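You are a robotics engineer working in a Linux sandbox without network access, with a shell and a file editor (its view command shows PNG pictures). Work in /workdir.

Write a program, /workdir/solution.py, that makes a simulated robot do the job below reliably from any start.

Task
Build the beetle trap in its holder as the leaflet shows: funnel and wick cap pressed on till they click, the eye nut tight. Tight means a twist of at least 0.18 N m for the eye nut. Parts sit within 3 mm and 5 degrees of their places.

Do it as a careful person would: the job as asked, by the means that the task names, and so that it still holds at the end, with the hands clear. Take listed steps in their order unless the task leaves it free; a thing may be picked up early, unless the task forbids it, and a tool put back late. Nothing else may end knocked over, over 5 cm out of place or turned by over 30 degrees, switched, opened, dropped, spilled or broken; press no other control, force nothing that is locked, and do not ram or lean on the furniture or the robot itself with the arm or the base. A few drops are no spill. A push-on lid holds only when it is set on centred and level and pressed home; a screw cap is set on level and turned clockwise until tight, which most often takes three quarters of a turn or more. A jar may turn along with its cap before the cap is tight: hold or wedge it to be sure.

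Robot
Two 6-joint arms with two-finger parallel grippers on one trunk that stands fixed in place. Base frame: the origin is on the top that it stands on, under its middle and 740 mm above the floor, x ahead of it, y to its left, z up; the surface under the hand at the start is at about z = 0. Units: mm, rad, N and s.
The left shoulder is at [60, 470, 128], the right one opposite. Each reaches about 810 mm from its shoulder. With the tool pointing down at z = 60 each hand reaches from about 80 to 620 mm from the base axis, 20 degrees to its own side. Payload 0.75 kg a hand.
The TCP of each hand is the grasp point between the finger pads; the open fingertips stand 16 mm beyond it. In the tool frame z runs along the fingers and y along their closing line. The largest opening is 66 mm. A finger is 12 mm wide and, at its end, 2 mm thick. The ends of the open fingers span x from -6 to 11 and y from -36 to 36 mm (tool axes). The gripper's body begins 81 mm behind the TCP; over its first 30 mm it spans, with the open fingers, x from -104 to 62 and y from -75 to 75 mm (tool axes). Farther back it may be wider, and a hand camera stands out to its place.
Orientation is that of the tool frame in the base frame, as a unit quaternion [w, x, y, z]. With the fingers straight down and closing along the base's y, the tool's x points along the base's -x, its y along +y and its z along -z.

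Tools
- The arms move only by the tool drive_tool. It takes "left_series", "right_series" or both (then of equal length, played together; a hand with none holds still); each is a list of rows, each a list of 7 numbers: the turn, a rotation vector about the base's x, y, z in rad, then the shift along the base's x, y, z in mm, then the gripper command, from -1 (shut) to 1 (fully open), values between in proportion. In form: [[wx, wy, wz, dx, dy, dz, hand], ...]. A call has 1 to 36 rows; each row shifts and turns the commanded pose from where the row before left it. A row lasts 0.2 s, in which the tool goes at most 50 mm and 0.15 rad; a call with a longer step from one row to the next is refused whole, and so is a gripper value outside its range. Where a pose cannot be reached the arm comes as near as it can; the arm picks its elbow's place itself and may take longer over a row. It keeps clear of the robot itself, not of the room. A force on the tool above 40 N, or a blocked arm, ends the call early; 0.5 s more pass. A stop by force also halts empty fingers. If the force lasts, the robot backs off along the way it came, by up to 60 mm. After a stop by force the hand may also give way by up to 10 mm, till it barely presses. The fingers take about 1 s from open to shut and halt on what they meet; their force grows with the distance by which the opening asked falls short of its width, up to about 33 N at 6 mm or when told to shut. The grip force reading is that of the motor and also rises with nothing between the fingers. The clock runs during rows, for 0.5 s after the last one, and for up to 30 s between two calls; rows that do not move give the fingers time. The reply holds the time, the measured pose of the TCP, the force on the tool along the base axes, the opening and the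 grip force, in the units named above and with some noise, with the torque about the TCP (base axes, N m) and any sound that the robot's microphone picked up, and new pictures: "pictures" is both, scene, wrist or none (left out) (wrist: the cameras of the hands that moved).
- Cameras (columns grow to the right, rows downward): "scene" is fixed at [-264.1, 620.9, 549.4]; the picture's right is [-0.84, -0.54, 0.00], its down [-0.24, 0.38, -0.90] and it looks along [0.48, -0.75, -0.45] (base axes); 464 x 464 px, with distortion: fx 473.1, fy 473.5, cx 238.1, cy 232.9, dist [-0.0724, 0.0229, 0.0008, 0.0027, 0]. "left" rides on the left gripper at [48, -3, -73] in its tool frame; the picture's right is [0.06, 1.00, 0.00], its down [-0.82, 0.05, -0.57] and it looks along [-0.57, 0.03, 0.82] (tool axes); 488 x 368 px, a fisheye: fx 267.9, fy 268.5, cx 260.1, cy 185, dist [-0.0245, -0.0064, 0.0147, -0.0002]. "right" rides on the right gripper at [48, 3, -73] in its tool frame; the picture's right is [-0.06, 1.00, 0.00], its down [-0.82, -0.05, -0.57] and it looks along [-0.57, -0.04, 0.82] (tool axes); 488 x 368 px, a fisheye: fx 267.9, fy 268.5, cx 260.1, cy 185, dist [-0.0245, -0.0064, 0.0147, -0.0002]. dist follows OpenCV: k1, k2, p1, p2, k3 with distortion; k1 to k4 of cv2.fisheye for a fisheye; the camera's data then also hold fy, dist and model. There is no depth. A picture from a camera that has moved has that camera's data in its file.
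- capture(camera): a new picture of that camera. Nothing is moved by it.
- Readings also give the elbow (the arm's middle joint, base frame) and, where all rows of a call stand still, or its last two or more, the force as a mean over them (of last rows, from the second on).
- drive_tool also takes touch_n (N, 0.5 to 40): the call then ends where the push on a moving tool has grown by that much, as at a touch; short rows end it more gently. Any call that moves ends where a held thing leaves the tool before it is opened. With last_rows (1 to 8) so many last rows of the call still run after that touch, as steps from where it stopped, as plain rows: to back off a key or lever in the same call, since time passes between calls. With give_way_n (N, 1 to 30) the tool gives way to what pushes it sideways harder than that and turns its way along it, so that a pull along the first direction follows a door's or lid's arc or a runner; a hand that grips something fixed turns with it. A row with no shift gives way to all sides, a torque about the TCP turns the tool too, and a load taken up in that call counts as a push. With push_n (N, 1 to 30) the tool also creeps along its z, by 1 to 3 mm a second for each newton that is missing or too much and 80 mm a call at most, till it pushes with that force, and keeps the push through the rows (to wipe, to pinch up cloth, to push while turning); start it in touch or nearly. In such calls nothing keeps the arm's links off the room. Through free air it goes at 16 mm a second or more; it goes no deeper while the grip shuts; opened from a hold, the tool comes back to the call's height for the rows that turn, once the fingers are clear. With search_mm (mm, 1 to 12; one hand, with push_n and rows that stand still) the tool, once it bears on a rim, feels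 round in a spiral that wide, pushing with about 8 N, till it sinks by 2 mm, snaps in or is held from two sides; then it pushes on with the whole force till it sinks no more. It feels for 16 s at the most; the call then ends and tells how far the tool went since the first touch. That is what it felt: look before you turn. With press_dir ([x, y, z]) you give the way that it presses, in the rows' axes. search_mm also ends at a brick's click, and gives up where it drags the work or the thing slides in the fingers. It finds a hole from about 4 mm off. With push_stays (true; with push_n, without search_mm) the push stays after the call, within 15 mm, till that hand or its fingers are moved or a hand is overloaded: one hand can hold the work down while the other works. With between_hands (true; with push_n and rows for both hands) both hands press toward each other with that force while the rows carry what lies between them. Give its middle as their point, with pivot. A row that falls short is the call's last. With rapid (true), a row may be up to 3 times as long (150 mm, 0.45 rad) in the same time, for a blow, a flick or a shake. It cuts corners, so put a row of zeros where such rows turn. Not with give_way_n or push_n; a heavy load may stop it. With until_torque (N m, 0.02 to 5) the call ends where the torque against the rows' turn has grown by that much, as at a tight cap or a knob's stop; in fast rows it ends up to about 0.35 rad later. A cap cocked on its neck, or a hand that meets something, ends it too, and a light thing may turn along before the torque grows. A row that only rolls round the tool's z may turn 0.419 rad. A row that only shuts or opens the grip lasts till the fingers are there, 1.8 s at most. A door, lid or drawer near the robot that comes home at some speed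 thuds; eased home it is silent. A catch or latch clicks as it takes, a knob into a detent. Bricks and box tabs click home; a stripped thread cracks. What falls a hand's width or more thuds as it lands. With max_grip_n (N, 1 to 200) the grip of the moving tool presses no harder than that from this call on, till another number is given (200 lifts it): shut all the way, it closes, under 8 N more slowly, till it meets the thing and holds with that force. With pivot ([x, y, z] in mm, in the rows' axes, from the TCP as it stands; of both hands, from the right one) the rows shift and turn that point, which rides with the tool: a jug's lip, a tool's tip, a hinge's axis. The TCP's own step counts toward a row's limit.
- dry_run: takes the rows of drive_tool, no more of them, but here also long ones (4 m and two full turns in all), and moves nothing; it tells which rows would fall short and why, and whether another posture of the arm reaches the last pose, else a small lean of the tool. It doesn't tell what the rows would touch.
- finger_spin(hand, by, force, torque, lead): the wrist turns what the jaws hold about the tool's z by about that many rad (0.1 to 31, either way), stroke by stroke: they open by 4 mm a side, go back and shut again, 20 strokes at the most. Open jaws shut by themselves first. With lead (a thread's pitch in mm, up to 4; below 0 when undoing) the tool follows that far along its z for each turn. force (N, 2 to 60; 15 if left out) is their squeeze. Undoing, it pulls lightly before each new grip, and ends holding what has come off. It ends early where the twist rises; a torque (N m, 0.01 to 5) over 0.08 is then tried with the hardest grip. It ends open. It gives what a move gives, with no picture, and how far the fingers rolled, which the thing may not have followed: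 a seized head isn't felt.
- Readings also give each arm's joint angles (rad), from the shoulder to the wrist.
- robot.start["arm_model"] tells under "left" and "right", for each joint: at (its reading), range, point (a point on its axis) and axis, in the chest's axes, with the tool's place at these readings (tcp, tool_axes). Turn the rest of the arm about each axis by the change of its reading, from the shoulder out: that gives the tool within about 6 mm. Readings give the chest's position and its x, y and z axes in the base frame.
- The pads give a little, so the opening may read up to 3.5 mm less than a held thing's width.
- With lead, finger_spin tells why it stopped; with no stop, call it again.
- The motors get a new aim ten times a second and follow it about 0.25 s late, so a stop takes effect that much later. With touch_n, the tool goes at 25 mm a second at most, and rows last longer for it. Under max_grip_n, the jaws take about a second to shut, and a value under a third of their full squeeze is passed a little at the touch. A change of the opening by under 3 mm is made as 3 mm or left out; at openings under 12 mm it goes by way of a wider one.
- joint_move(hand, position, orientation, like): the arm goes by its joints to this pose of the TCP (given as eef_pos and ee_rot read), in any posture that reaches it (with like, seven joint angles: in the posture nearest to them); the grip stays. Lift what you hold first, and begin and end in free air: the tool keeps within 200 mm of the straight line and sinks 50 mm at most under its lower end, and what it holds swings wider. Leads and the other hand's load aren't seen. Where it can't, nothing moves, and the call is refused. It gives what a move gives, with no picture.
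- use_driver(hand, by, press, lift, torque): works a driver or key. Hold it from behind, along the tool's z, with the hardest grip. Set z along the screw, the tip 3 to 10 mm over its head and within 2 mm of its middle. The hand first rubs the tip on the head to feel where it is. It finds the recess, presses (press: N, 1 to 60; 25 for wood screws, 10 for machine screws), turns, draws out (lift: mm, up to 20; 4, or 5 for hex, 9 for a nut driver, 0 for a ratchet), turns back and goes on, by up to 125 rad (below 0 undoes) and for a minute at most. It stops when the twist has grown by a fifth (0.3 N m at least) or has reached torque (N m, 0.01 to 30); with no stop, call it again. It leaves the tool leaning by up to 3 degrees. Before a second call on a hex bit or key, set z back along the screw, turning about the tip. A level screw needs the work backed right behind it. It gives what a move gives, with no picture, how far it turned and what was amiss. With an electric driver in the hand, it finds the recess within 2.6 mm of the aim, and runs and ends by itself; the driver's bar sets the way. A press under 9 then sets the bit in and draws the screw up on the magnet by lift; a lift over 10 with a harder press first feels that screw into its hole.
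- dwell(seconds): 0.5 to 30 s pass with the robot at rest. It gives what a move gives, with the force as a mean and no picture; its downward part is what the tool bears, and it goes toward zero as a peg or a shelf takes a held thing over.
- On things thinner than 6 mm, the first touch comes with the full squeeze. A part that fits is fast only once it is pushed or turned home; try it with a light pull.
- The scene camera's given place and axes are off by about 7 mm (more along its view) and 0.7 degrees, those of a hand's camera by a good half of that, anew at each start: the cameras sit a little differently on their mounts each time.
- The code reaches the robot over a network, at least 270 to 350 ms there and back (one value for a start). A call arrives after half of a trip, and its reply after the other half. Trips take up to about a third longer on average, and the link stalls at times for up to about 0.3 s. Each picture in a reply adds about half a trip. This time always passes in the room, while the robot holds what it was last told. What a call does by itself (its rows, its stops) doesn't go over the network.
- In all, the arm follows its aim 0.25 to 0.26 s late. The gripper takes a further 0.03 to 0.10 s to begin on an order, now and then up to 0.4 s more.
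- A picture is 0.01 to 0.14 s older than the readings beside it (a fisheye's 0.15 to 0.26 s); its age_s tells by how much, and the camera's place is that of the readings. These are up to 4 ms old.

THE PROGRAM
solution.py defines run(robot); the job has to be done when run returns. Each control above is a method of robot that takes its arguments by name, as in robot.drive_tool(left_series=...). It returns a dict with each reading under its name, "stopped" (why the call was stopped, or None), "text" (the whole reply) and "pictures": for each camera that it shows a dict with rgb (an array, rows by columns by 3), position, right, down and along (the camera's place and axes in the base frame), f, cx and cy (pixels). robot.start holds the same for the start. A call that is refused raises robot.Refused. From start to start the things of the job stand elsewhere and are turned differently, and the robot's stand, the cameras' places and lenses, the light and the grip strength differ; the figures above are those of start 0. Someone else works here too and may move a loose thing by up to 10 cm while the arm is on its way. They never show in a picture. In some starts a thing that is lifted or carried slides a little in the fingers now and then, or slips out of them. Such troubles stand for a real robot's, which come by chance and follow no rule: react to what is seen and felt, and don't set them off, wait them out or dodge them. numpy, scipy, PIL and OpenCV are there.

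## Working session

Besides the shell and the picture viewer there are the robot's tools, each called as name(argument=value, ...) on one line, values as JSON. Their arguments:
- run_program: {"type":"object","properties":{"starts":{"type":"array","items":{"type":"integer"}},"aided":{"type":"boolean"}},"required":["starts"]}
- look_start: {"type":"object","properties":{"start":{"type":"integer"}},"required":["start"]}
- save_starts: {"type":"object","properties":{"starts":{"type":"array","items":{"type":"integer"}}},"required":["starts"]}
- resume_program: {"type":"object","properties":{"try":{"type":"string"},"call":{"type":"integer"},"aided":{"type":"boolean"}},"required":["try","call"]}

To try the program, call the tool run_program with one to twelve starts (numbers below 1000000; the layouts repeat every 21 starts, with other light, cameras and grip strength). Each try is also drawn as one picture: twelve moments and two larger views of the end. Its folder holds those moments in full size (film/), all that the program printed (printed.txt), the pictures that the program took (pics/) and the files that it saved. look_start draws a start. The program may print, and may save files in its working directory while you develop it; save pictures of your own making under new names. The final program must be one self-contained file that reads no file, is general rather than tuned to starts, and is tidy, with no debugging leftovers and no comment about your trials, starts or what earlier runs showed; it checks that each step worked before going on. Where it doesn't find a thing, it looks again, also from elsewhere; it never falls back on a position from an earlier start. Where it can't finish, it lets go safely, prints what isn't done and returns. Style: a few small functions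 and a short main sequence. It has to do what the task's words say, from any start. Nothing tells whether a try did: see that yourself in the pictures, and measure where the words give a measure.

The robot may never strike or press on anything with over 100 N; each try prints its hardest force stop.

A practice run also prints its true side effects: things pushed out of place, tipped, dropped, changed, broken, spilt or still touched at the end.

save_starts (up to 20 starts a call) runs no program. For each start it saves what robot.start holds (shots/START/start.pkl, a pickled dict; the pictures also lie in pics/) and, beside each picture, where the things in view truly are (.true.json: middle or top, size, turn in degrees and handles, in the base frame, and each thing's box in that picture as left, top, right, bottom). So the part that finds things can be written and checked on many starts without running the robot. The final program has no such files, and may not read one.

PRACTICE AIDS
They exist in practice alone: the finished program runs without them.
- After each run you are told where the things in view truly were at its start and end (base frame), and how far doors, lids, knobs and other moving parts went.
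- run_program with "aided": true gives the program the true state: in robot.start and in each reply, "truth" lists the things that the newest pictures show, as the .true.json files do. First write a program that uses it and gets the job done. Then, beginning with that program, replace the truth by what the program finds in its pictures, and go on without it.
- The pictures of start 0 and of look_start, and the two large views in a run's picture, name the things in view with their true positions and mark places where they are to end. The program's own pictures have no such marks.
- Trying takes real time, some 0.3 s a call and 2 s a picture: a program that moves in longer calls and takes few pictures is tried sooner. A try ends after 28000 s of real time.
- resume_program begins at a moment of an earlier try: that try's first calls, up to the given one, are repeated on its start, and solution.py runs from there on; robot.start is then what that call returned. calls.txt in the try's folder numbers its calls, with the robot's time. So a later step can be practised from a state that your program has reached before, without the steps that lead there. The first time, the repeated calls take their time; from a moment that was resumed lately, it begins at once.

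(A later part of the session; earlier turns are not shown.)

```bash
cd /workdir && cat src/80_joining.py
```

```text
# ---------------------------------------------------------------- joining parts

class Joint:
    """A part and its seats on the base. Offsets are poses of the part in its seat's axes.

    entry: the height at which the two first meet; mouth: where that is on the base; clicks: it has a catch.
    """
    MISSES = [(0, 0, 0), (0, 0, 0), (1, 1, 2), (-1, -1, -2), (1, -1, -3), (-1, 1, 3)]

    def __init__(self, part, base, seats, entry, mouth=None, clicks=False):
        self.part, self.base, self.seats, self.entry, self.clicks = part, base, seats, entry, clicks
        self.arm, self.seat, self.mouth, self.done = None, seats[0], mouth or (0, 0, entry), False

    @property
    def way(self):
        return [shift(z=self.entry + 13), shift(z=self.entry / 2), shift()]

    @property
    def ways(self):
        return [[self.base.pose @ seat @ offset for offset in self.way] for seat in self.seats]

    @property
    def offset(self):
        return inv(self.base.pose @ self.seat) @ self.part.pose

    @property
    def trap(self):
        return [thing for thing in self.arm.things if thing.joined]

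    def hunches(self, things):
        """Where a lost part is most likely to be, but for on the table."""
        last = self.part.last_pose
        if last is None:
            return []
        seat = self.base.pose @ self.seat
        return [seat, last] if np.linalg.norm((last - seat)[:2, 3]) < 25 else [last]

    def built(self):
        return {thing: inv(self.base.pose) @ thing.pose for thing in self.trap if thing is not self.part}

    def rebuild(self, built):
        """Let all that is joined follow the base to its corrected pose."""
        for thing, pose in built.items():
            thing.pose = self.base.pose @ pose

    def tool_at(self, offset):
        return self.base.pose @ self.seat @ offset @ inv(self.arm.hold)

    def sits(self, within=2.5):
        """Whether the part is neither too high, aside nor askew; the seat itself keeps it from being too low."""
        x, y, z = carry(self.offset, self.part.shape.middle) - self.part.shape.middle
        askew = apart(shift(), self.offset)[1] if self.part.shape is FIN else tilt_of(self.offset)
        return max(np.hypot(x, y) - .5, z) < within and askew < 4

    def base_slacks(self, *riders):
        """The fins hide the funnel's post, so they stand in for it."""
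        fins = [thing for thing in self.trap if thing.shape is FIN and self.base.shape is FUNNEL]
        return [loose([self.base, *fins, *riders], 1.5, 1, .25 if self.base.shape is HOLDER else .6, 1),
                *[Slack([fin], fin.pose, (1, .3, .3), (.3, .5, .5)) for fin in fins]]

    def swept(self):
        """The part and the arm that holds it, at the places that they are yet to pass."""
        tools = [self.tool_at(offset) for offset in self.way]
        tools += [tools[-1] @ shift(z=-back) for back in (30, 65)]
        return [*[Thing("part", self.part.shape, pose=tool @ self.arm.hold) for tool in tools[:-2]],
                *[link for tool in tools for link in self.arm.body(self.arm.joints_at(tool))]]

    def measure(self, slacks, own, count):
        """Fit part and base to the own hand's picture and to some from the other hand."""
        arm, others, built = self.arm, known(self.arm.things) + self.arm.body(), self.built()
        target, avoid = carry(self.base.pose @ self.seat, self.mouth), self.swept() if arm.load else ()
        result = fit(slacks, [own, *observe(arm.other, target, slacks, others, count, [own], avoid)], others, 7)
        if min(result.support[self.part], result.support[self.base]) < .25:
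            return False
        adopt(result)
        self.rebuild(built)
        DBG("measured", self.part.name, gap(shift(), self.offset))
        return True

    def sight(self, count):
        """Measure how the held part lies to the base; tells if both were seen."""
        arm, part, own = self.arm, self.part, self.arm.look()
        seen = self.measure([*in_hand(arm), *self.base_slacks(), Slack([part, own], arm.pose, 2, .5)], own, count)
        arm.carry(part, inv(arm.pose) @ part.pose)
        return seen

    def check(self):
        """Measure if the part that was let go sits as it should."""
        for count in (1, 3):
            slacks = [loose([self.part], 1.5, 1.5, 1, 1.5), spinning(self.part), *self.base_slacks(self.part)]
            if self.measure(slacks, self.arm.look(), count) and self.sits():
                return True
        return False

    def follow(self, offsets, stride=3.):
        """Go through these offsets, as long as nothing holds the part up."""
        for offset in offsets:
            free = self.arm.move(self.tool_at(offset), stride) and np.hypot(*(self.offset - offset)[:2, 3]) < 8
            DBG("follow", offset[:3, 3], gap(offset, self.offset))
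            if not free or offset[2, 3] < min(self.offset[2, 3] - 4.5, self.entry):
                self.arm.relax()
                return False
        return True

    def lower(self, x, y, yaw):
        miss = shift(x, y) @ about(Z_AXIS, yaw)
        heights = [self.entry + 9, self.entry + 6, self.entry + 3, max(self.entry - 7, 2)]
        return (self.follow([shift(z=height) @ miss for height in heights])
                and self.follow([shift(z=height) for height in np.arange(self.entry - 17, 2, -10)]))

    def press(self):
        """Press the part home, if need be till it clicks; tells if it got there."""
        arm, down = self.arm, -self.base.pose[:3, 2]
        for force in (10, 21, 28, 34) if self.clicks else (4,):
            free = arm.push(self.tool_at(shift()), force * down, self.part.pose[:3, 3])
            height = self.offset[2, 3]
            DBG("press", force, gap(shift(), self.offset), arm.reply[arm.side + "_wrist_force"])
            if arm.clicked or not free or height > 5:
                break
        arm.relax()
        DBG("relaxed", gap(shift(), self.offset), arm.reply[arm.side + "_wrist_force"])
        return arm.clicked if self.clicks else height < 2.5

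    def back_off(self):
        """Draw the part straight up from where it is, till it is clear of the base."""
        tool = self.arm.pose
        for height in np.arange(10, self.way[0][2, 3] - self.offset[2, 3] + 5, 10):
            self.arm.move(shift(z=height) @ tool, 4.)

    def bring(self, arms):
        move = fetch(arms, self.part, self.ways)
        self.arm, self.seat = move.arm, inv(self.base.pose) @ move.way[-1]
        travel(self.arm, self.arm.joints_at(self.tool_at(shift(z=10) @ self.way[0])))

    def insert(self):
        self.arm.clicked = False
        for miss in self.MISSES:
            self.arm.move(self.tool_at(self.way[0]), 6.)
            if not self.sight(2):
                raise Trouble(f"the {self.part.name} does not show as it should in the hand")
            if self.lower(*miss) and self.press() or self.sight(1) and self.sits(4) and self.press():
                return
            self.back_off()
        raise Trouble(f"the {self.part.name} does not go in")

    def place(self, arms):
        self.bring(arms)
        self.insert()
        let_go(self.arm)
        self.arm.move(self.arm.pose @ shift(z=-35))
        if not (self.check() or self.clicks):
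            raise Trouble(f"the {self.part.name} does not sit as it should")
        self.part.joined = True

    def finish(self, arms):
        """The seats are all alike, so the part counts as sitting in the first."""
        self.part.pose = self.base.pose @ self.seats[0]

    def locate(self, arms):
        if self.part.pose is None:
            find_again(arms, self.part, self.hunches(arms[0].things))

    def make(self, arms):
        self.locate(arms)
        if not self.part.joined:
            self.place(arms)
        self.finish(arms)
        self.done = True


class FinJoint(Joint):
    """A fin goes into the post's groove with its lower corner first, and then down into the rim's fork."""

    @staticmethod
    def tipped(x, y, z):
        return shift(x - 33, y, z) @ about(Y_AXIS, 2.5) @ shift(33)

    @property
    def way(self):
        return [self.tipped(15, 0, 40), shift(1, 0, 25), shift()]

    def hunches(self, things):
        slots = [named(things, "rack").pose @ shift(0, y, 8) for y in SLOTS]
        fins = [thing for thing in known(things) if thing.shape is FIN]
        return super().hunches(things) + [slot for slot in slots if all(apart(slot, f.pose)[0] > 20 for f in fins)]

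    def lower(self, x, y, yaw):
        if not self.follow([self.tipped(out, y, 38) for out in (11.5, 9.5, 7.5)]):
            return False
        zigzag = [(5, 0, 37), (4, 1.2, 35), (3, -1.2, 33), (2, 1.8, 31), (1.5, -1.8, 29), (1.5, 0, 27)]
        self.arm.play([self.arm.joints_at(self.tool_at(self.tipped(*step))) for step in np.repeat(zigzag, 2, 0)])
        swung = shift(-33) @ about(Z_AXIS, yaw) @ shift(33)
        return self.follow([shift(.5, 0, 18) @ swung, shift(z=13) @ swung, shift(z=9.5) @ swung, shift(z=1) @ swung])


class RoofJoint(Joint):
    """The roof's square hole takes the stud first; the stud then shows in it, and tells where the post is."""

    def find_stud(self):
        view, roof = self.arm.look(), self.part
        seen = refine([loose([roof], 1, 1, 1, 1)], [view], self.arm.body(), (4, 3, 2, 2), (.01, .01)).poses[roof]
        tip = carry(seen @ inv(roof.pose) @ self.base.pose, (0, 0, 198))
        away = unit((tip - view.pose[:3, 3]) * [1, 1, 0])
        rim = np.array([carry(about(Z_AXIS, angle), away) for angle in range(-105, 106, 15)])
        steps = np.mgrid[-4:4.1:.2, -4:4.1:.2, 0:1].reshape(3, -1).T
        inner, outer = (sample(view.likeness("red"), view.pixels(tip + steps[:, None] + rim * radius)).mean(1)
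                        for radius in (2.5, 3.5))
        DBG("stud", steps[(outer - inner).argmax()], (outer - inner).max(), gap(shift(), self.offset))
        if (outer - inner).max() > .6:
            for thing in self.trap:
                thing.pose = shift(*steps[(outer - inner).argmax()]) @ thing.pose

    def lower(self, x, y, yaw):
        if not self.follow([shift(x, y, height) for height in (40.5, 37.5, 34.5, 24.5)]):
            return False
        for twist in (0, 0, 2, -2, 4, -4):
            self.follow([shift(z=height) @ about(Z_AXIS, twist) for height in (20.5, 16.5)])
            self.find_stud()
            if self.follow([shift(z=height) @ about(Z_AXIS, twist) for height in (16, 5)]):
                return True
        return False
```

```bash
cd /workdir && cat src/00_head.py src/10_geometry.py src/20_shapes.py src/25_parts.py src/30_kinematics.py src/40_arm.py
```

```text
import collections
import contextlib
import functools
import itertools
import re

import cv2
import numpy as np
from numpy.linalg import inv
from scipy.spatial import cKDTree
from scipy.spatial.transform import Rotation


# ---------------------------------------------------------------- geometry
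# Poses are 4 x 4 matrices, lengths mm, angles rad unless a name says degrees.

X_AXIS, Y_AXIS, Z_AXIS = np.eye(3)
DEG = np.pi / 180
RANDOM = np.random.default_rng(1)


def unit(v):
    v = np.asarray(v, float)
    return v / (np.linalg.norm(v, axis=-1, keepdims=True) + 1e-12)


def ramp(value, none, full):
    return np.clip((value - none) / (full - none), 0, 1)


def shift(x=0., y=0., z=0.):
    T = np.eye(4)
    T[:3, 3] = x, y, z
    return T


def turn(rotvec):
    T = np.eye(4)
    T[:3, :3] = cv2.Rodrigues(np.array(rotvec, float))[0]
    return T


def about(axis, degrees):
    return turn(axis * degrees * DEG)


def frame(x, z, origin):
    """The pose whose z axis is z and whose x axis is as near to x as can be."""
    z = unit(z)
    y = unit(np.cross(z, x))
    T = shift(*origin)
    T[:3, :3] = np.array([np.cross(y, z), y, z]).T
    return T


def carry(T, points):
    return np.asarray(points, float) @ T[:3, :3].T + T[:3, 3]


def nudge(T, step):
    """T shifted by step[:3] and turned about its own origin by step[3:], both in base axes."""
    out = turn(step[3:]) @ T
    out[:3, 3] = T[:3, 3] + step[:3]
    return out


def gap(A, B):
    """The step that nudges A to B."""
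    return np.r_[B[:3, 3] - A[:3, 3], Rotation.from_matrix(B[:3, :3] @ A[:3, :3].T).as_rotvec()]


def apart(A, B):
    """Distance (mm) and angle (degrees) between two poses."""
    step = gap(A, B)
    return np.linalg.norm(step[:3]), np.linalg.norm(step[3:]) / DEG


def tilt_of(T):
    return np.arccos(np.clip(T[2, 2], -1, 1)) / DEG


class Lens:
    """A hand camera's fisheye."""

    def __init__(self, picture):
        self.f = np.array([picture["f"], picture["fy"]])
        self.c = np.array([picture["cx"], picture["cy"]])
        self.poly = np.r_[np.array(picture["dist"])[::-1], 1.]
        self.size = picture["rgb"].shape[:2]
        self.blind = cv2.morphologyEx(np.uint8(picture["rgb"].max(2) < 3), cv2.MORPH_OPEN, np.ones((3, 3), np.uint8))

    def pixels(self, points):
        r = np.hypot(points[..., 0], points[..., 1]) + 1e-9
        a = np.minimum(np.arctan2(r, points[..., 2]), 1.5)
        return points[..., :2] * (a * np.polyval(self.poly, a * a) / r)[..., None] * self.f + self.c

    def rays(self, pixels):
        m = (np.asarray(pixels, float) - self.c) / self.f
        a = d = np.linalg.norm(m, axis=-1) + 1e-9
        for _ in range(5):
            a = d / np.polyval(self.poly, a * a)
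        return np.concatenate([m * (np.sin(a) / d)[..., None], np.cos(a)[..., None]], -1)



# ---------------------------------------------------------------- shapes

def lathe(profile, sides=32, at=np.eye(4)):
    """Rings of a solid of revolution about z; profile holds (radius, z), counterclockwise.

    With four sides it is square, and the radius is half its width.
    """
    a = (np.arange(sides) + .5) * 2 * np.pi / sides
    grow = 1 / np.cos(np.pi / sides) if sides == 4 else 1 + (np.pi / sides) ** 2 / 3
    circle = np.c_[np.cos(a), np.sin(a)] * grow
    return carry(at, [np.c_[circle * r, np.full(sides, z)] for r, z in profile])


def rod(radius, z0, z1, sides=24, at=np.eye(4)):
    return lathe([(0, z0), (radius, z0), (radius, z1), (0, z1)], sides, at)


def loft(rings, at=np.eye(4)):
    """Closes a stack of counterclockwise, star-shaped rings at both ends."""
    rings = np.array(rings, float)
    return carry(at, [0 * rings[0] + rings[0].mean(0), *rings, 0 * rings[0] + rings[-1].mean(0)])


def slab(outline, z0, z1, at=np.eye(4)):
    return loft([[(x, y, z) for x, y in outline] for z in (z0, z1)], at)


def taper(*levels, at=np.eye(4)):
    """A solid through rectangles (x0, x1, y0, y1, z), from the lowest z up."""
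    return loft([[(x0, y0, z), (x1, y0, z), (x1, y1, z), (x0, y1, z)] for x0, x1, y0, y1, z in levels], at)


def box(x0, x1, y0, y1, z0, z1, at=np.eye(4)):
    return taper((x0, x1, y0, y1, z0), (x0, x1, y0, y1, z1), at=at)


QUARTERS = [about(Z_AXIS, 90 * k) for k in range(4)]


def spread(points, count):
    """So many of the points, as far from each other as may be."""
    chosen, distance = [], np.full(len(points), np.inf)
    for _ in range(count):
        chosen.append(points[distance.argmax()])
        distance = np.minimum(distance, ((points - chosen[-1]) ** 2).sum(1))
    return np.array(chosen)


class Shape:
    """Triangles, edge samples and surface samples of a union of solids."""

    def __init__(self, solids, step=3.):
        triangles, edges = [], []
        for a in solids:
            b = np.roll(a, -1, 1)
            quads = np.stack([a[:-1], b[:-1], b[1:], a[1:]], 2)
            triangles += [quads[:, :, k].reshape(-1, 3, 3) for k in ([0, 1, 2], [0, 2, 3])]
            n = unit(np.cross(b[1:] - a[:-1], a[1:] - b[:-1]))
            edges += [np.stack([a[1:-1], b[1:-1], n[:-1], n[1:]], 2).reshape(-1, 4, 3),
                      np.stack([b[:-1], b[1:], n, np.roll(n, -1, 1)], 2).reshape(-1, 4, 3)]
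        t = np.concatenate(triangles)
        normal = np.cross(t[:, 1] - t[:, 0], t[:, 2] - t[:, 0])
        area = np.linalg.norm(normal, axis=1) / 2
        self.triangles, self.facing = t[area > 1e-6], unit(normal[area > 1e-6])
        self.middle = (t.min((0, 1)) + t.max((0, 1))) / 2
        self.radius = np.linalg.norm(t - self.middle, axis=2).max()
        self._sample_edges(np.concatenate(edges), step)
        self._sample_surface(area[area > 1e-6], 1.7 * step)
        self._sample_halo()

    def _sample_edges(self, e, step):
        length = np.linalg.norm(e[:, 1] - e[:, 0], axis=1)
        bend = (e[:, 2] * e[:, 3]).sum(1)
        keep = (length > 1e-3) & (bend < .9999)
        e, length, bend = e[keep], length[keep], bend[keep]
        count = np.maximum(1, np.round(length / step)).astype(int)
        k = np.repeat(np.arange(len(e)), count)
        along = np.concatenate([(np.arange(c) + .5) / c for c in count])[:, None]
        self.points = e[k, 0] + (e[k, 1] - e[k, 0]) * along
        self.tangents = unit(e[k, 1] - e[k, 0])
        self.sides = e[k, 2:]
        self.crease = bend[k] < .8
        self.share = np.minimum(1, (length / count)[k] / step)

    def _sample_surface(self, area, cell):
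        rng = np.random.default_rng(0)
        k = rng.choice(len(area), int(3 * area.sum() / cell ** 2) + 100, p=area / area.sum())
        self.skin = np.einsum("nk,nkd->nd", rng.dirichlet([1, 1, 1], len(k)), self.triangles[k])
        self.skin_facing = self.facing[k]
        cloud = np.r_[self.points[self.crease], self.skin]
        self.cloud = cloud[np.unique(np.round(cloud / cell), axis=0, return_index=True)[1]]

    def _sample_halo(self):
        """Evenly spread points just within the shape, and some way outside it."""
        margin = np.clip(.15 * self.radius, 4.5, 16)
        self.core = spread(self.skin - self.skin_facing, 50)
        around = self.skin + margin * self.skin_facing
        self.halo = spread(around[cKDTree(self.skin).query(around)[0] > .9 * margin], 70)

    def hides(self, eye, points):
        """Which of the points this shape hides from the eye (all in the shape's axes)."""
        hidden = np.zeros(len(points), bool)
        rays, middle = points - eye, self.middle - eye
        near = np.nonzero(np.linalg.norm(np.cross(unit(rays), middle), axis=1) < self.radius)[0]
        t = self.triangles - eye
        depth = (t[:, 0] * self.facing).sum(1)
        t, facing, depth = t[depth < 0], self.facing[depth < 0], depth[depth < 0]
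        rays = rays[near].astype(np.float32)
        inside = np.ones((len(rays), len(t)), bool)
        for k in range(3):
            inside &= rays @ np.cross(t[:, k], t[:, k - 1]).astype(np.float32).T > 0
        i, j = np.nonzero(inside)
        hidden[near[i[(rays[i] * facing[j]).sum(1) - depth[j] < -.1]]] = True
        return hidden

    def outline(self, eye):
        """Indices of the edge samples that show from the eye."""
        front = np.einsum("nkd,nd->nk", self.sides, eye - self.points) > 0
        k = np.nonzero((front[:, 0] != front[:, 1]) | (self.crease & front[:, 0]))[0]
        return k[~self.hides(eye, self.points[k] + .1 * self.sides[k].sum(1))]


# ---------------------------------------------------------------- the parts, and the hand

HOLDER = Shape([lathe([(0, 0), (60, 0), (60, 8), (59.9, 8), (59.9, 36), (27.7, 36), (27.7, 8), (0, 8)], 4)]
               + [rod(3.5, 36, 36.3, 12, Q @ shift(46, 46)) for Q in QUARTERS])
JAR = Shape([lathe([(0, 0), (27, 0), (27, 75), (24, 75), (24, 3), (0, 3)], 4)], 2.5)
STRAINER = Shape([rod(22.5, 7.5, 10.3, 4), rod(4.7, 10.3, 58, 16)]
                 + [rod(2.3, 0, 7.5, 4, Q @ shift(17.7, 17.7)) for Q in QUARTERS], 2.)
FUNNEL = Shape([lathe([(19, 0), (23, 0), (23, 8.5), (28.6, 8.5), (28.6, 14.5), (19, 14.5), (19, 0)], 4),
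                lathe([(20, 14.5), (67.8, 60), (67.8, 72), (62.6, 72), (62.6, 60), (17, 15.5), (20, 14.5)], 40),
                rod(4.8, 24, 180, 4), rod(3, 180, 198, 12)]
               + [box(1.9, 10.3, 1.9, 10.3, 24, 168, Q) for Q in QUARTERS]
               + [box(62, 69, y, y + 3, 72, 78, Q) for Q in QUARTERS for y in (-5, 2)])
FIN = Shape([slab([(-33, 0), (-7, 0), (23.5, 23), (23.5, 29.5), (33, 29.5), (33, 121.5), (30.5, 124), (-33, 124)],
                  -1.5, 1.5, about(X_AXIS, 90))], 2.5)
SLOTS = (-67.5, -22.5, 22.5, 67.5)
HOLES = [rod(5.2, 24, 24.05, 4), rod(9.5, 12, 12.05, 24, shift(30, -30))]
ROOF = Shape([lathe([(0, 0), (78.7, 0), (78.7, 12), (16, 12), (16, 24), (0, 24)], 48), *HOLES], 2.5)
ROOF_HOLES = Shape(HOLES, 2.5)
NUT = Shape([rod(10, 0, 18.5), lathe([(12.8 + 3.1 * np.cos(a), 3.1 * np.sin(a)) for a in np.arange(14) * np.pi / 6],
                                     12, shift(z=32.5) @ about(X_AXIS, 90) @ about(Z_AXIS, 15))], 1.5)
VIAL = Shape([lathe([(0, 0), (8, 0), (8, 41), (13, 41), (13, 49.5), (5.2, 49.5), (5.2, 60), (0, 60)], 24)], 1.5)
CAP = Shape([lathe([(0, 0), (11, 0), (11, 14.6), (2.7, 14.6), (2.7, 19), (0, 19)], 24)], 1.5)
RACK = Shape([box(-94, -46, -95, 95, 0, 30), box(-46, -35, -95, 95, 0, 44), box(-35, 27, -95, 95, 0, 8),
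              box(27, 46, -95, 95, 0, 37), rod(9, 30, 30.05, 16, shift(-72, -51))]
             + [box(-35, 35, y + side - 2, y + side + 2, 8, 44) for y in SLOTS for side in (-4, 4)], 4.)
LEAFLET = Shape([taper((-96, -92, -210, 210, 0), (92, 96, -210, 210, 265))], 8.)
LEAFLET.core = np.array([(-96 + .72 * z, y, z) for y in range(-200, 201, 25) for z in (8, 20, 60)])
LEAFLET.halo = np.array([(x, y, 1) for x in (-105, -125) for y in range(-200, 201, 40)]
                        + [(-96 + .72 * z, y, z) for y in (-220, -240, 220, 240) for z in (1, 10, 20, 30)])
MAST_FOOT = Shape([rod(48, 0, 50), rod(34, 50, 120)], 6.)
MAST = Shape([rod(24, 0, 600, 12, shift(z=100) @ about(Y_AXIS, -13))], 8.)
ARM_FOOT = Shape([rod(103, 0, 20, 16), rod(68, 20, 170, 16)], 8.)

FINGER_LEVELS = [(-21, 25, 6, 23, -85), (-27, 32, 5.5, 23, -66), (-24, 30, 4.5, 22.5, -48),
                 (-19, 22, 3, 20, -35), (-1.5, 9, 0, 1.5, 15.5)]
FINGERS = [Shape([taper(*FINGER_LEVELS)]),
           Shape([taper(*[(x0, x1, -y1, -y0, z) for x0, x1, y0, y1, z in FINGER_LEVELS])])]
PALM = Shape([box(-25, 28, -75, 75, -101, -81), box(20, 66, -12, 12, -94, -74), box(-120, -20, -23, 23, -140, -96),
              box(-40, 20, -23, 23, -140, -88), box(-42, 42, -42, 42, -240, -140)], 7.)
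FORE_LINK = Shape([box(-30, 270, -35, 35, -30, 30)], 12.)
UPPER_LINK = Shape([box(-25, 25, -35, 35, 120, 330), box(25, 90, -35, 35, 270, 330)], 12.)


# ---------------------------------------------------------------- the arms' geometry

UPPER_ARM, FOREARM, HAND = np.array([59.5, 0., 300.]), 300., 200.
LOWEST = np.array([-2.95, -1.7, .3, -2.95, .2, -2.95])
HIGHEST = np.array([2.95, 1.18, 3.05, 2.95, 2.13, 2.95])
FLANGE = about(Y_AXIS, 90)


def links(shoulder, q):
    """Poses of the upper arm, the forearm, the wrist and the tool."""
    upper = shift(*shoulder) @ turn([0, 0, q[0]]) @ turn([0, q[1], 0])
    fore = upper @ shift(*UPPER_ARM) @ turn([0, q[2] - np.pi / 2, 0])
    wrist = fore @ shift(FOREARM) @ turn([q[3], 0, 0]) @ turn([0, q[4], 0])
    return upper, fore, wrist, wrist @ turn([q[5], 0, 0]) @ shift(HAND) @ FLANGE


def joints_for(shoulder, tool):
    """Elbow-up joint angles for a tool pose; the arm is stretched towards it if it is too far."""
    w = tool[:3, 3] - HAND * tool[:3, 2] - shoulder
    a, d = np.linalg.norm(UPPER_ARM), np.linalg.norm(w)
    heading, rise = np.arctan2(w[1], w[0]), np.arctan2(w[2], np.hypot(w[0], w[1]))
    up = rise + np.arccos(np.clip((a * a + d * d - FOREARM ** 2) / (2 * a * d), -1, 1))
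    out = rise - np.arccos(np.clip((FOREARM ** 2 + d * d - a * a) / (2 * FOREARM * d), -1, 1))
    lean = np.arctan2(UPPER_ARM[2], UPPER_ARM[0]) - up
    M = turn([0, out, 0]) @ turn([0, 0, -heading]) @ tool @ FLANGE.T
    return np.array([heading, lean, np.pi / 2 - lean - out, np.arctan2(M[1, 0], -M[2, 0]),
                     np.arccos(np.clip(M[0, 0], -1, 1)), np.arctan2(M[0, 1], M[0, 2])])


def read_pose(reply, side):
    T = shift(*reply[side + "_eef_pos"])
    T[:3, :3] = Rotation.from_quat(np.roll(reply[side + "_ee_rot"], -1)).as_matrix()
    return T


def camera_pose(picture):
    return frame(picture["right"], picture["along"], picture["position"])


# ---------------------------------------------------------------- an arm and its camera

# Likely errors of the readings: joints, camera shift and turn, base shift and tilt, link lengths.
ERROR_SIZES = np.r_[np.array([.7, .5, .5, 2, 2, 2]) * DEG, [4.] * 3, [.25 * DEG] * 3,
                    [2.] * 3, [.3 * DEG] * 2, [1.] * 3]
FRICTION = np.array([0, .007, .007, 0, .003, 0])
FRICTION_PER_MM, SAG_PER_MM = 2e-5, 4.2e-5
STIFFNESS = np.array([130, 275, 400, 38, 80, 10]) * 1e3
OPEN = 66.


class Trouble(Exception):
    """A step did not go as it should."""


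class Lost(Trouble):
    """A part is no longer where it was thought to be."""

    def __init__(self, part, how):
        super().__init__(f"the {part.name} {how}")
        part.last_pose, part.pose = part.pose, None


class Arm:
    """Its poses are true ones, as far as `errors` accounts for the faults of the readings."""

    def __init__(self, robot, side, things):
        self.robot, self.side, self.things, self.other = robot, side, things, None
        self.shoulder = np.array([60., 470. if side == "left" else -470., 128.])
        self.errors, self.heading, self.wood = np.zeros(len(ERROR_SIZES)), np.zeros(6), np.zeros(2)
        self.fingers, self.load, self.hold, self.held_width, self.clicked = 1., None, None, 0., False
        self.note(robot.start)
        self.start_afresh()
        picture = robot.start["pictures"][side]
        self.lens = Lens(picture)
        self.mount = inv(self.read) @ camera_pose(picture)

    def note(self, reply):
        self.read, self.width = read_pose(reply, self.side), reply[self.side + "_grip_width"]
        self.stop = reply.get("stopped") or "".join(re.findall("out of reach", reply["text"]))
        self.clicked |= bool(re.search("heard:.*(snap|click)", reply["text"]))
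        if self.load:
            self.load.pose = self.pose @ self.hold

    def start_afresh(self):
        """Reckon the aim from where the arm hangs in free air."""
        self.goal, self.aim = self.joints, self.joints + self.lead(self.joints)

    def carry(self, part, hold=None):
        """From now on the part (or nothing) moves with the tool; hold is its pose in the tool's axes."""
        self.load, self.hold = part, hold
        if part:
            part.pose = self.pose @ hold

    def tool_at(self, q, errors=None):
        e = self.errors if errors is None else errors
        upper, fore, _, tool = links(np.zeros(3), q + e[:6])
        tool[:3, 3] += upper[:3, 0] * e[17] + upper[:3, 2] * e[18] + fore[:3, 0] * e[19]
        return nudge(shift(*self.shoulder), np.r_[e[12:17], 0]) @ tool

    def camera_in_tool(self, errors=None):
        return nudge(self.mount, (self.errors if errors is None else errors)[6:12])

    def joints_at(self, pose):
        """The joint readings at which the tool truly has this pose."""
        q = joints_for(self.shoulder, pose) - self.errors[:6]
        plain = links(self.shoulder, q + self.errors[:6])[3]
        return joints_for(self.shoulder, plain @ inv(self.tool_at(q)) @ pose) - self.errors[:6]

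    @property
    def joints(self):
        return joints_for(self.shoulder, self.read)

    @property
    def pose(self):
        return self.tool_at(self.joints)

    def body(self, q=None):
        q = self.joints if q is None else q
        (upper, fore, *_), tool = links(self.shoulder, q + self.errors[:6]), self.tool_at(q)
        return [Thing("upper arm", UPPER_LINK, pose=upper), Thing("forearm", FORE_LINK, pose=fore),
                Thing("palm", PALM, pose=tool), *fingers_at(tool, self.width)]

    def lead(self, q):
        """How far beyond q the soft joints have to aim, against weight and friction."""
        reach = np.hypot(*links(np.zeros(3), q)[2][:2, 3])
        lead = self.heading * FRICTION
        lead[1] += reach * (self.heading[1] * FRICTION_PER_MM - SAG_PER_MM)
        return lead

    def rows_through(self, path, moving, afresh):
        rows, extra = [], self.aim - self.goal - self.lead(self.goal)
        extra *= min(1, 40 / (1 + effort(0, extra)))
        for q in path:
            self.heading = np.clip(.96 * self.heading + moving * (q - self.goal) / .003, -1, 1)
            extra *= np.exp(-afresh * effort(self.goal, q) / 150)
            self.goal, before, self.aim = q, self.aim, q + self.lead(q) + extra
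            step = gap(links(self.shoulder, before)[3], links(self.shoulder, self.aim)[3])
            parts = int(max(np.linalg.norm(step[:3]) / 48, np.linalg.norm(step[3:]) / .145)) + 1
            rows += [np.roll(step / parts, 3)] * parts
        return rows

    def play(self, path, rest=1, moving=True, afresh=False, **options):
        """Drive through the joint angles of the path, a row for each; tells if it got to the end.

        afresh lets the corrections that earlier moves have added to the aim fade on the way.
        """
        rows = self.rows_through(path, moving, afresh) + [np.zeros(6)] * rest
        for k in range(0, len(rows), 36):
            series = [[*map(float, row), self.fingers] for row in rows[k:k + 36]]
            self.note(self.robot.drive_tool(**{self.side + "_series": series}, **options))
            if self.stop:
                self.goal = self.aim = self.joints
                break
        if self.load and self.fingers == -1 and (self.width < .6 or "left the tool" in self.stop):
            part = self.load
            self.carry(None)
            raise Lost(part, "slipped out of the hand")
        return not self.stop

    def line(self, start, end, stride=20.):
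        """Joint angles along a straight line, slower at both ends."""
        step = gap(start, end)
        count = int(1.5 * max(np.linalg.norm(step[:3]), 300 * np.linalg.norm(step[3:])) / stride) + 1
        shares = (1 - np.cos(np.linspace(0, np.pi, count + 1)[1:])) / 2
        return [self.joints_at(nudge(start, step * s)) for s in shares]

    def glide(self, pose, stride=12., **options):
        """Go straight on from where the tool was last sent, even if something has held it back."""
        return self.play(self.line(self.tool_at(self.goal), pose, stride), **options)

    def move(self, pose, stride=12., **options):
        """Go straight on through free air, making up for what the last move fell short."""
        self.goal = self.joints
        return self.glide(pose, stride, **options)

    def push(self, pose, force, point):
        """Aim beyond the pose by as much as the joints give under this force at this point."""
        q, local = self.joints_at(pose), carry(inv(pose), point)
        levers = [(carry(self.tool_at(q + d), local) - carry(self.tool_at(q), local)) * 1e4 for d in np.eye(6) * 1e-4]
        return self.play(np.linspace(self.goal, q + levers @ force / STIFFNESS, 7)[1:], rest=3)

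    def relax(self):
        """Take back what the aim lies beyond the place where the tool is held up."""
        self.play(np.linspace(self.goal, self.joints, 4)[1:], moving=False)

    def set_fingers(self, width, **options):
        self.fingers = float(np.clip(2 * width / OPEN - 1, -1, 1))
        self.play([], rest=8, **options)

    def look(self):
        return View(self, self.robot.capture(camera=self.side)["pictures"][self.side], self.other.body())


def swing(start, end, stride=30.):
    """Joint angles on the straight way between two postures."""
    count = int(max(effort(start, end) / stride, abs(end - start).max() / .11)) + 1
    return [start + (end - start) * k / count for k in range(1, count + 1)]


def effort(start, end):
    """About how far the hand travels between two postures."""
    return np.linalg.norm((end - start) * [500, 500, 400, 180, 220, 140])


def fingers_at(tool, width):
    return [Thing("finger", shape, pose=tool @ shift(y=way * width / 2)) for shape, way in zip(FINGERS, (1, -1))]


@functools.lru_cache(32)
def finger_mask(arm, width):
    mask = np.zeros(arm.lens.size, np.uint8)
    for finger in fingers_at(inv(arm.camera_in_tool()), width):
        uv = arm.lens.pixels(carry(finger.pose, finger.shape.points))
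        for low, high in itertools.pairwise(level[4] for level in FINGER_LEVELS):
            band = abs(finger.shape.points[:, 2] - (low + high) / 2) < (high - low) / 2 + .1
            cv2.fillConvexPoly(mask, cv2.convexHull(uv[band].astype(np.int32)), 1)
    return cv2.dilate(mask | arm.lens.blind, np.ones((9, 9), np.uint8)) > 0


class Viewpoint:
    """Where a hand's camera is at these joint angles, and what of its picture is free."""

    def __init__(self, arm, joints, width, hands=()):
        self.arm, self.lens, self.joints, self.hands = arm, arm.lens, joints, hands
        self.pose = self.pose_for(arm.errors)
        self.masked = finger_mask(arm, round(width))

    def pose_for(self, errors):
        return self.arm.tool_at(self.joints, errors) @ self.arm.camera_in_tool(errors)

    def pixels(self, points):
        return self.lens.pixels(carry(inv(self.pose), points))

    def shows(self, uv):
        height, width = self.masked.shape
        x, y = np.clip(uv[..., 0], 0, width - 1).astype(int), np.clip(uv[..., 1], 0, height - 1).astype(int)
        return (x > 3) & (y > 3) & (x < width - 4) & (y < height - 4) & ~self.masked[y, x]


class View(Viewpoint):
    """A picture from a hand's camera."""

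    def __init__(self, arm, picture, hands=()):
        super().__init__(arm, joints_for(arm.shoulder, camera_pose(picture) @ inv(arm.mount)), arm.width, hands)
        self.rgb = picture["rgb"]

    def smoothed(self):
        return cv2.GaussianBlur(self.rgb.astype(np.float32), (0, 0), .6)

    def light_and_chroma(self):
        log = np.log(self.smoothed() + 8)
        return log[..., 1], log[..., [0, 2]] - log[..., 1:2]

    @functools.lru_cache(8)
    def tones(self):
        return np.sqrt(self.smoothed() + 10)

    @functools.lru_cache(12)
    def bleached(self, colour):
        """Where the sun has washed the colour out."""
        return ramp(self.smoothed()[..., 1], 205, 240) * (colour != "pale")

    @functools.lru_cache(12)
    def likeness(self, colour):
        """How much each pixel looks like the colour, judged against the wood."""
        light, chroma = self.light_and_chroma()
        r, b = np.moveaxis(chroma - self.arm.wood, 2, 0).astype(np.float32)
        if colour == "amber":
            return ramp(-b, .1, .28) * ramp(r + b, .2, .05)
        redder = r + .2 * ramp(self.smoothed()[..., 0], 190, 240) * ramp(r, -.15, 0)
        red = ramp(redder + 1.5 * b, .42, .62) * ramp(redder, .1, .3)
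        if colour == "pale":
            lit = ramp(light - np.median(light[~self.masked][::7]), -1.2, -.8)
            glare = ramp(-r, .1, .16) * ramp(b, .25, .17)
            return ramp(b - r, .13, .27) * ramp(r, .1, 0) * lit * (1 - glare) * (1 - red)
        warm = ramp(r + b, .08, .2) * ramp(r, .08, .18)
        return np.maximum(red, .75 * warm * ramp(r, .15, .35)) if colour == "red" else warm * (1 - red)
```

```bash
cd /workdir && cat src/55_search.py src/60_planning.py src/65_kit.py
```

```text
# ---------------------------------------------------------------- searching for things

TABLE = np.array([[-60., -700.], [720., 450.]])


def grounded(shape, pose):
    """The pose shifted so that the shape touches the table, with its middle over the origin."""
    return shift(*-carry(pose, shape.middle)[:2], -carry(pose, shape.points)[:, 2].min()) @ pose


def resting(shape, tilt=0., spin=0., floor=0.):
    return shift(z=floor) @ grounded(shape, about(X_AXIS, tilt) @ about(Z_AXIS, spin))


def colour_maps(views, colour, others):
    """For each view: the colour's likeness and a weight, nil where other things are in the way."""
    maps = []
    for view in views:
        free = (~view.masked).astype(np.uint8)
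        for other in [*others, *view.hands]:
            points = carry(inv(view.pose) @ other.pose, other.shape.cloud)
            if points[:, 2].min() > 5:
                cv2.fillConvexPoly(free, cv2.convexHull(view.lens.pixels(points).astype(np.int32)), 0)
        free = free * (1 - view.bleached(colour))
        maps.append((view, np.uint8(255 * np.dstack([view.likeness(colour) * free, free]))))
    return maps


def occupancy(maps, points):
    """In what share of the views each point shows in the colour."""
    sums = np.zeros((*points.shape[:2], 2), np.float32)
    for view, image in maps:
        local = carry(inv(view.pose), points).astype(np.float32)
        weight = np.minimum(1, (350 ** 2 / (local ** 2).sum(2)) ** 2) / 255
        sums += cv2.remap(image, view.lens.pixels(local).astype(np.float32), None, cv2.INTER_LINEAR) * weight[..., None]
    return sums[..., 0] / (sums[..., 1] + .15)


def outline_scores(maps, shape, rest, places):
    """How well the colour fills the shape, and no more than it, at each place (x, y, yaw)."""
    core, halo = carry(rest, shape.core), carry(rest, shape.halo)
    local = np.r_[core, halo[halo[:, 2] > 0]]
    flat = (local[:, 0] + 1j * local[:, 1]) * np.exp(1j * places[:, 2:]) + places[:, :1] + 1j * places[:, 1:2]
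    filled = occupancy(maps, np.dstack([flat.real, flat.imag, local[:, 2] + 0 * flat.real]))
    return filled[:, :len(core)].mean(1) - (filled[:, len(core):] ** 2).mean(1)


def likely_places(maps, shape, rest, area, step, count=2000):
    """Places (x, y, yaw) drawn where a patch of the colour stands out."""
    cells = np.dstack(np.meshgrid(*[np.arange(low, high, step) for low, high in area.T]))
    heights = np.percentile(carry(rest, shape.core)[:, 2], [20, 60])
    filled = np.mean([occupancy(maps, np.dstack([cells, 0 * cells[..., 0] + z])) for z in heights], 0)
    patch, around = (cv2.GaussianBlur(filled, (0, 0), s * shape.radius / step, borderType=cv2.BORDER_CONSTANT)
                     for s in (.3, 1.5))
    odds = np.maximum(patch - around, 1e-3).ravel().astype(float) ** 3
    return np.c_[RANDOM.choice(cells.reshape(-1, 2), count, p=odds / odds.sum()), RANDOM.uniform(0, 2 * np.pi, count)]


def likely_poses(maps, shape, rest, area, count=3):
    """The best few poses, well apart, for a shape that rests so within the area; with their scores."""
    step = np.clip(shape.radius / 4, 4, 25)
    places = likely_places(maps, shape, rest, area, step)
    scores, found = outline_scores(maps, shape, rest, places), []
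    while len(found) < count and len(places) and scores.max() > max([.08] + [.4 * f[0] for f in found]):
        near = np.linalg.norm(places[:, :2] - places[scores.argmax(), :2], axis=1) < .4 * shape.radius + 8
        best = places[near][np.argsort(-scores[near])[:8]]
        for across, yaw in ((1, .5), (.8, .3), (.5, .2), (.3, .15), (.1, 3), (.2, .1), (.1, .05)):
            tries = np.r_[best, np.repeat(best, 14, 0)]
            tries[len(best):] += RANDOM.normal(size=(14 * len(best), 3)) * [across * step, across * step, yaw]
            tried = outline_scores(maps, shape, rest, tries)
            best = tries[np.argsort(-tried)[:8]]
        found.append((tried.max(), shift(*best[0, :2]) @ turn([0, 0, best[0, 2]]) @ rest))
        places, scores = places[~near], scores[~near]
    return found


def facing(views, point, count=8):
    """The nearest of the views that show the point."""
    views = [view for view in views if view.shows(view.pixels(point))]
    return sorted(views, key=lambda view: np.linalg.norm(view.pose[:3, 3] - point))[:count]


def search(thing, rests, views, others, area, lean):
    """The thing's likeliest pose within the area, some lean degrees off a rest; and a merit for it, up to 1."""
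    maps, best = colour_maps(views, thing.colour, others), (0., None)
    tries = sorted((f for rest in rests for f in likely_poses(maps, thing.shape, rest, area)), key=lambda f: -f[0])
    for score, pose in tries[:5]:
        if score > .55 * tries[0][0]:
            trial = Thing(thing.name, thing.shape, thing.colour, pose)
            reaches = (12, 10, 8, 7) * (lean > 1) + (6, 5, 4, 3, 2, 2)
            result = refine([loose([trial], 6, lean, lean, 10)], facing(views, trial.middle), others, reaches)
            best = max(best, (np.sqrt(score * result.support[trial]), result.poses[trial]), key=lambda b: b[0])
    return best


# ---------------------------------------------------------------- reach and clearance

LONGEST, NEAREST = 596., 95.  # the wrist from the shoulder, and ahead of its upright axis
DOWN = about(Y_AXIS, 180)
PARKED = np.array([0, -40, 115, 0, 95, 0]) * DEG


class NoWay(Trouble):
    """No free way was found, and nothing has moved."""


def ease(arm, q):
    """How far (mm, roughly) a posture is from the arm's limits; below zero it is beyond them."""
    out, _, up = links(np.zeros(3), np.r_[0, q[1:]])[2][:3, 3]
    return min(LONGEST - np.hypot(out, up), out - NEAREST, 150 * min(*(q - LOWEST), *(HIGHEST - q), 2.2 - abs(q[3])))


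@functools.lru_cache(64)
def hand_points(width):
    """Points on the hand, each with the room that it wants beyond the fingers' own."""
    fingers = [carry(finger.pose, finger.shape.cloud) for finger in fingers_at(np.eye(4), width)]
    points = np.concatenate([PALM.cloud, *fingers])
    return points, 5 * ramp(points[:, 2], -20, -100)


def off_foot(q, width):
    """The robot keeps the hand some 10 mm from a column round the arm's foot; this is the room that is left."""
    hand = hand_points(round(width))[0]
    x, y, z = carry(links((0, 0, 128), q)[3], hand[hand[:, 0] > -45]).T
    return min(np.hypot(np.maximum(np.hypot(x, y) - radius, 0), np.maximum(z - top, 0)).min() / 2 - 2.5
               for radius, top in ((105, 76), (70, 170)))


class Space:
    """What an arm has to keep clear of. A lost part may stand anywhere, so the hand does not sink to its height."""

    def __init__(self, arm, without=(), alone=False, extra=()):
        lowest = carry(arm.pose, hand_points(round(arm.width))[0])[:, 2].min() - 20
        self.arm, self.floor = arm, max([0.] + [min(lowest, np.ptp(t.shape.points[:, 2])) for t in arm.things if t.lost])
        things = [t for t in arm.things if t.pose is not None and t not in without and t is not arm.load]
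        things += [*extra, *([] if alone else arm.other.body())]
        self.tree = cKDTree(np.concatenate([carry(t.pose, t.shape.cloud) for t in things]))

    def around(self, points, spare=0.):
        distance = self.tree.query(points, distance_upper_bound=32)[0]
        return min(20., (np.minimum(distance, points[:, 2] + 2 - self.floor) - spare).min())

    def rooms(self, q, width, load=None):
        """The room (mm, 20 at most) around the fingers, the palm, the arm and the load, and within the arm."""
        upper, fore = links(self.arm.shoulder, q + self.arm.errors[:6])[:2]
        tool, (hand, spare), n = self.arm.tool_at(q), hand_points(round(width)), len(PALM.cloud)
        hand, palm = carry(tool, hand), carry(inv(fore) @ tool, PALM.cloud[PALM.cloud[:, 2] > -141])
        return np.array([self.around(hand[n:], spare[n:]), self.around(hand[:n], spare[:n]),
                         self.around(np.r_[carry(upper, UPPER_LINK.cloud), carry(fore, FORE_LINK.cloud)], 10.),
                         20. if load is None else self.around(carry(tool, load)), off_foot(q, width),
                         np.linalg.norm(palm - np.clip(palm * X_AXIS, 0, 260), axis=1).min() - 30])

    def clearance(self, q, width):
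        return self.rooms(q, width).min()

    def room(self, stops):
        """The least of ease and clearance over several poses of the tool, each with its opening."""
        postures = [self.arm.joints_at(pose) for pose, _ in stops]
        room = min(ease(self.arm, q) + 3 for q in postures)
        if any(effort(a, b) > 600 for a, b in itertools.pairwise(postures)):
            return -1.
        for q, (_, width) in zip(postures, stops):
            if room > 0:
                room = min(room, self.clearance(q, width))
        return room


def random_via(arm, start, end, scatter):
    """A posture somewhere between two others; every other one keeps the hand as tilted as it is at either end."""
    via = start + (end - start) * RANDOM.uniform() + [0, -.15, -.05, 0, 0, 0] + RANDOM.normal(size=6) * scatter
    if RANDOM.uniform() < .5:
        return via
    tool = arm.tool_at((start, end)[RANDOM.integers(2)]) @ shift(z=-RANDOM.uniform(0, 100))
    towards = (arm.tool_at(via) - tool)[:3, 3] * RANDOM.uniform()
    return arm.joints_at(nudge(tool, np.r_[towards, 0, 0, RANDOM.normal() * 2 * scatter]))


class Route:
    """Finds postures that lead to the end, clear of everything; the open vial is not tipped on the way."""

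    def __init__(self, arm, end):
        self.arm, self.start, self.end, self.space, self.room = arm, arm.joints, end, Space(arm), 16.
        self.hand = max(arm.width, (arm.fingers + 1) * OPEN / 2), arm.load and carry(arm.hold, arm.load.shape.cloud[::2])
        self.steepest = max(self.tipped(self.start), self.tipped(end)) + 30
        rooms = [(q, self.space.rooms(q, *self.hand)) for q in (self.start, end)]
        self.narrows = [(q, np.maximum(np.minimum(room, 5), room.min()) - 1.5) for q, room in rooms]

    def tipped(self, q):
        return tilt_of(self.arm.tool_at(q) @ self.arm.hold) if self.arm.load and self.arm.load.shape is VIAL else 0

    def free(self, q, spare=0.):
        """Near either end, less room will do if there is no more at that end."""
        least = np.minimum(*(room + .06 * effort(q, end) for end, room in self.narrows))
        return self.tipped(q) < self.steepest and all(
            self.space.rooms(q, *self.hand) >= np.minimum(least, self.room) + spare)

    def passable(self, a, b):
        return all(self.free(q) for q in RANDOM.permutation(swing(a, b, 18.)))

    def shortened(self, way):
        k = next((k for k in range(len(way) - 1, 1, -1) if self.passable(way[0], way[k])), 1)
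        return way[1:] and [way[k], *self.shortened(way[k:])]

    def stops(self):
        if self.passable(self.start, self.end):
            return [self.end]
        trees = [[self.start]], [[self.end]]
        for attempt in range(2000):
            self.room = max(11., 16 - attempt / 180)
            via = random_via(self.arm, self.start, self.end, min(.1 + attempt / 150, .7))
            if attempt > 100 and attempt % 2:
                tree = trees[RANDOM.integers(2)]
                tip = tree[RANDOM.integers(len(tree) // 2, len(tree))][-1]
                via = random_via(self.arm, tip, tip, RANDOM.uniform(.05, .4))
            if ease(self.arm, via) > 0 and self.free(via, 2.):
                reached = [self.grow(tree, via) for tree in trees]
                if all(reached):
                    return self.shortened(reached[0] + reached[1][-2::-1])
        raise NoWay(f"the {self.arm.side} arm finds no free way")

    def grow(self, tree, via):
        """Lengthen one of the tree's ways to the posture, if that can be done."""
        for way in sorted(tree, key=lambda way: effort(way[-1], via))[:2]:
            if self.passable(way[-1], via):
                tree.append(way + [via])
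                return tree[-1]


def travel(arm, end):
    arm.goal = arm.joints
    stops = [arm.joints, *Route(arm, end).stops()]
    path = [q for a, b in itertools.pairwise(stops) for q in swing(a, b, 22. if arm.load else 32.) + [b]]
    if not arm.play(path, afresh=True):
        raise Trouble(f"the {arm.side} arm was stopped on its way")
    if apart(arm.pose, arm.tool_at(arm.aim - arm.lead(end)))[0] > 16:
        DBG("RESYNC", gap(arm.tool_at(end), arm.pose))
        arm.start_afresh()
        arm.play(swing(arm.goal, end))


def park(arm):
    if effort(arm.joints, PARKED) > 60:
        try:
            travel(arm, PARKED)
        except NoWay:
            travel(arm.other, PARKED)
            travel(arm, PARKED)


# ---------------------------------------------------------------- choosing where to look from

def viewpoints(arm, target, distances, avoid=(), rises=(5, 25, 45, 70)):
    """Places around the target from which the arm can look at it, with the fingers open."""
    space, camera = Space(arm, extra=avoid), shift(*-arm.camera_in_tool()[:3, 3])
    hands, now = arm.other.body(), arm.joints
    for rise, distance in itertools.product(rises, distances):
        for heading in np.arange(RANDOM.uniform(0, 15), 360, 15 / np.cos(rise * DEG)):
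            way = carry(about(Z_AXIS, heading) @ about(Y_AXIS, -rise), X_AXIS)
            tools = [frame(Z_AXIS, -way, target + way * distance) @ about(Z_AXIS, roll) @ about(Y_AXIS, 20) @ camera
                     for roll in range(0, 360, 45)]
            postures = [q for q in (joints_for(arm.shoulder, tool) - arm.errors[:6] for tool in tools)
                        if ease(arm, q) > 12]
            postures = sorted(postures, key=lambda q: effort(now, q) + 150 * abs(q[3]))[:4]
            q = next((q for q in postures if space.clearance(q, OPEN) > 16), None)
            if q is not None:
                yield Viewpoint(arm, q, OPEN, hands)


def worth(view, slacks, others):
    """How much the view would tell about each way to be off: its information matrix."""
    unsure = slacks + [Slack([view], view.pose, 1.2, .25)]
    total = np.eye(6 * len(unsure)) + sum(J.T * share * .1 @ J for *_, share, J in edges_of(view, unsure, others))
    return np.linalg.inv(np.linalg.inv(total)[:-6, :-6]) - np.eye(6 * len(slacks))


def observe(arm, target, slacks, others, count, taken, avoid):
    """Pictures from where they best tell how the first thing with slack lies to the second, or to the table."""
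    part, base = (things_in(slacks) + [None])[:2]
    points = np.repeat(carry(part.pose, part.shape.core), 3, 0)
    directions = np.tile(np.eye(3), (len(part.shape.core), 1))
    G = np.hstack([((part in s.members) - (base in s.members)) * s.slopes(points, directions) for s in slacks])
    told = np.eye(6 * len(slacks)) + sum(worth(view, slacks, others) for view in taken)
    places = list(viewpoints(arm, target, (130, 190), avoid))
    if len(places) < 6:
        places += viewpoints(arm, target, (160, 220, 260), avoid)
    offers, views = {place: worth(place, slacks, others) for place in places}, []
    while offers and len(views) < count:
        now = arm.joints
        place = min(offers, key=lambda p: np.log(np.trace(np.linalg.solve(told + offers[p], G.T @ G)))
                    + effort(now, p.joints) / 3000 + sum(200 / (50 + effort(v.joints, p.joints)) / 4 for v in views))
        offer = offers.pop(place)
        with contextlib.suppress(NoWay):
            views.append(look_from(arm, place.joints))
            told += offer
    return views


def look_from(arm, posture):
    arm.fingers = 1.
    travel(arm, posture)
    return arm.look()


# ---------------------------------------------------------------- the kit

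Grip = collections.namedtuple("Grip", "pose width cost")


def pinches(point, width, yaws, leans, depth=4., cost=0.):
    """Grips in a part's axes: the pads meet at the point, and the hand leans by so many degrees."""
    return [Grip(shift(*point) @ about(Z_AXIS, yaw) @ DOWN @ about(Y_AXIS, lean) @ shift(-3, 0, -depth), width, cost)
            for yaw in yaws for lean in leans]


def opening(grip):
    return min(OPEN, grip.width + 13)


def reachable(shape, grips):
    """Those of the grips that the open hand gets to without touching the shape."""
    tree = cKDTree(shape.cloud)
    return [grip for grip in grips if all(
        tree.query(carry(grip.pose @ shift(z=back), hand_points(opening(grip))[0]), distance_upper_bound=3)[0].min() > 2
        for back in (0, -15, -30))]


class Part(Thing):
    """rests: how it usually lies about; falls: how else it may land; stands: how it may be set down."""

    def __init__(self, name, shape, colour, sure, grips, rests, falls=(), stands=None, squeeze=200, spare_grips=()):
        super().__init__(name, shape, colour, sure=sure)
        self.grips, self.spare_grips, self.squeeze = reachable(shape, grips), spare_grips, squeeze
        self.rests, self.falls = ([resting(shape, *lie) for lie in lies] for lies in (rests, falls))
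        self.stands = self.rests[:1] if stands is None else [resting(shape, *lie) for lie in stands]
        self.round = shape in (VIAL, CAP, NUT, ROOF)


def make_fin(name, slot):
    grips = [grip for x, z in ((-18, 112), (2, 112), (23, 112), (18, 88), (-15, 70), (2, 62), (18, 52))
             for grip in pinches((x, 0, z), 3., (0, 180), range(-95, 96, 10), 0.)]
    by_edges = [Grip(frame(way * Z_AXIS, side * Y_AXIS, (-4.75, 0, 21)) @ shift(-3, 0, -14), 56.5, 5.)
                for way in (1, -1) for side in (1, -1)]
    spares = [grip for x, z, lean in ((-16, 20, 180), (14, 60, 95), (-14, 60, -95), (0, 108, 0))
              for grip in pinches((x, 0, z), 3., (0,), (lean,), 0.) + pinches((x, 0, z), 3., (180,), (-lean,), 0.)]
    fin = Part(name, FIN, "red", .42, grips + by_edges, [], [(90,), (-90,)], [], spare_grips=spares)
    fin.slot = slot
    return fin


def make_nut():
    grips = (pinches((0, 0, 9.5), 20., (0, 180), range(-20, 21, 5), 9.)
             + pinches((0, 0, 9.5), 20., (90, 270), [*range(-130, -39, 5), *range(40, 131, 5)], 9.)
             + pinches((0, 0, 9.5), 20., (70, 110, 250, 290), [*range(-120, -39, 10), *range(40, 121, 10)], 11., 3.))
    by_eye = [grip for x in (-12.8, 12.8) for grip in pinches((x, 0, 32.5), 6.2, (90, 270), (-76, 76), 11.5, 6.)]
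    return Part("nut", NUT, "pale", .52, grips + by_eye, [(104,), (0,)])


def make_parts():
    square, round_, upright = range(0, 360, 90), range(0, 360, 30), [(0,)]
    return [
        Part("roof", ROOF, "red", .42, pinches((0, 0, 20), 32., range(0, 360, 20), range(-30, 31, 10), 11.), upright),
        *[make_fin(f"fin {k}", slot) for k, slot in enumerate(SLOTS, 1)],
        Part("funnel", FUNNEL, "red", .42, pinches((0, 0, 125), 20.6, square, range(-90, 91, 15), 0.),
             [(0,), (54,)], [(117, 0), (117, 30), (117, 60)]),
        Part("jar", JAR, "pale", .42, pinches((0, 0, 58), 54., square, range(-60, 61, 15))
             + pinches((0, 0, 38), 54., square, (-135, 135), cost=3.), upright, [(90,), (180,)], [(0,), (90,)], 20),
        Part("strainer", STRAINER, "pale", .43, pinches((0, 0, 53), 9.4, round_, range(-40, 41, 10), 10.)
             + pinches((0, 0, 47), 9.4, round_, (-75, -60, 60, 75), 12., 1.), upright, [(110,)]),
        Part("cap", CAP, "pale", .58, pinches((0, 0, 8.5), 22., round_, range(-30, 31, 10), 11.)
             + pinches((0, 0, 8), 22., round_, (-130, -50, 50, 130), 11., 1.), upright, [(90,), (157,)], [(0,), (90,)]),
        make_nut(),
        Part("vial", VIAL, "amber", .3, pinches((0, 0, 46), 26., round_, range(-60, 61, 15), 12.5), upright, [(83,)])]


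def fixtures():
    return [Thing("mast foot", MAST_FOOT, pose=shift()), Thing("mast", MAST, pose=shift()),
            Thing("left foot", ARM_FOOT, pose=shift(60, 470)), Thing("right foot", ARM_FOOT, pose=shift(60, -470))]


def named(things, name):
    return next(thing for thing in things if thing.name == name)


def known(things, but=None):
    return [thing for thing in things if thing.pose is not None and thing is not but]
```

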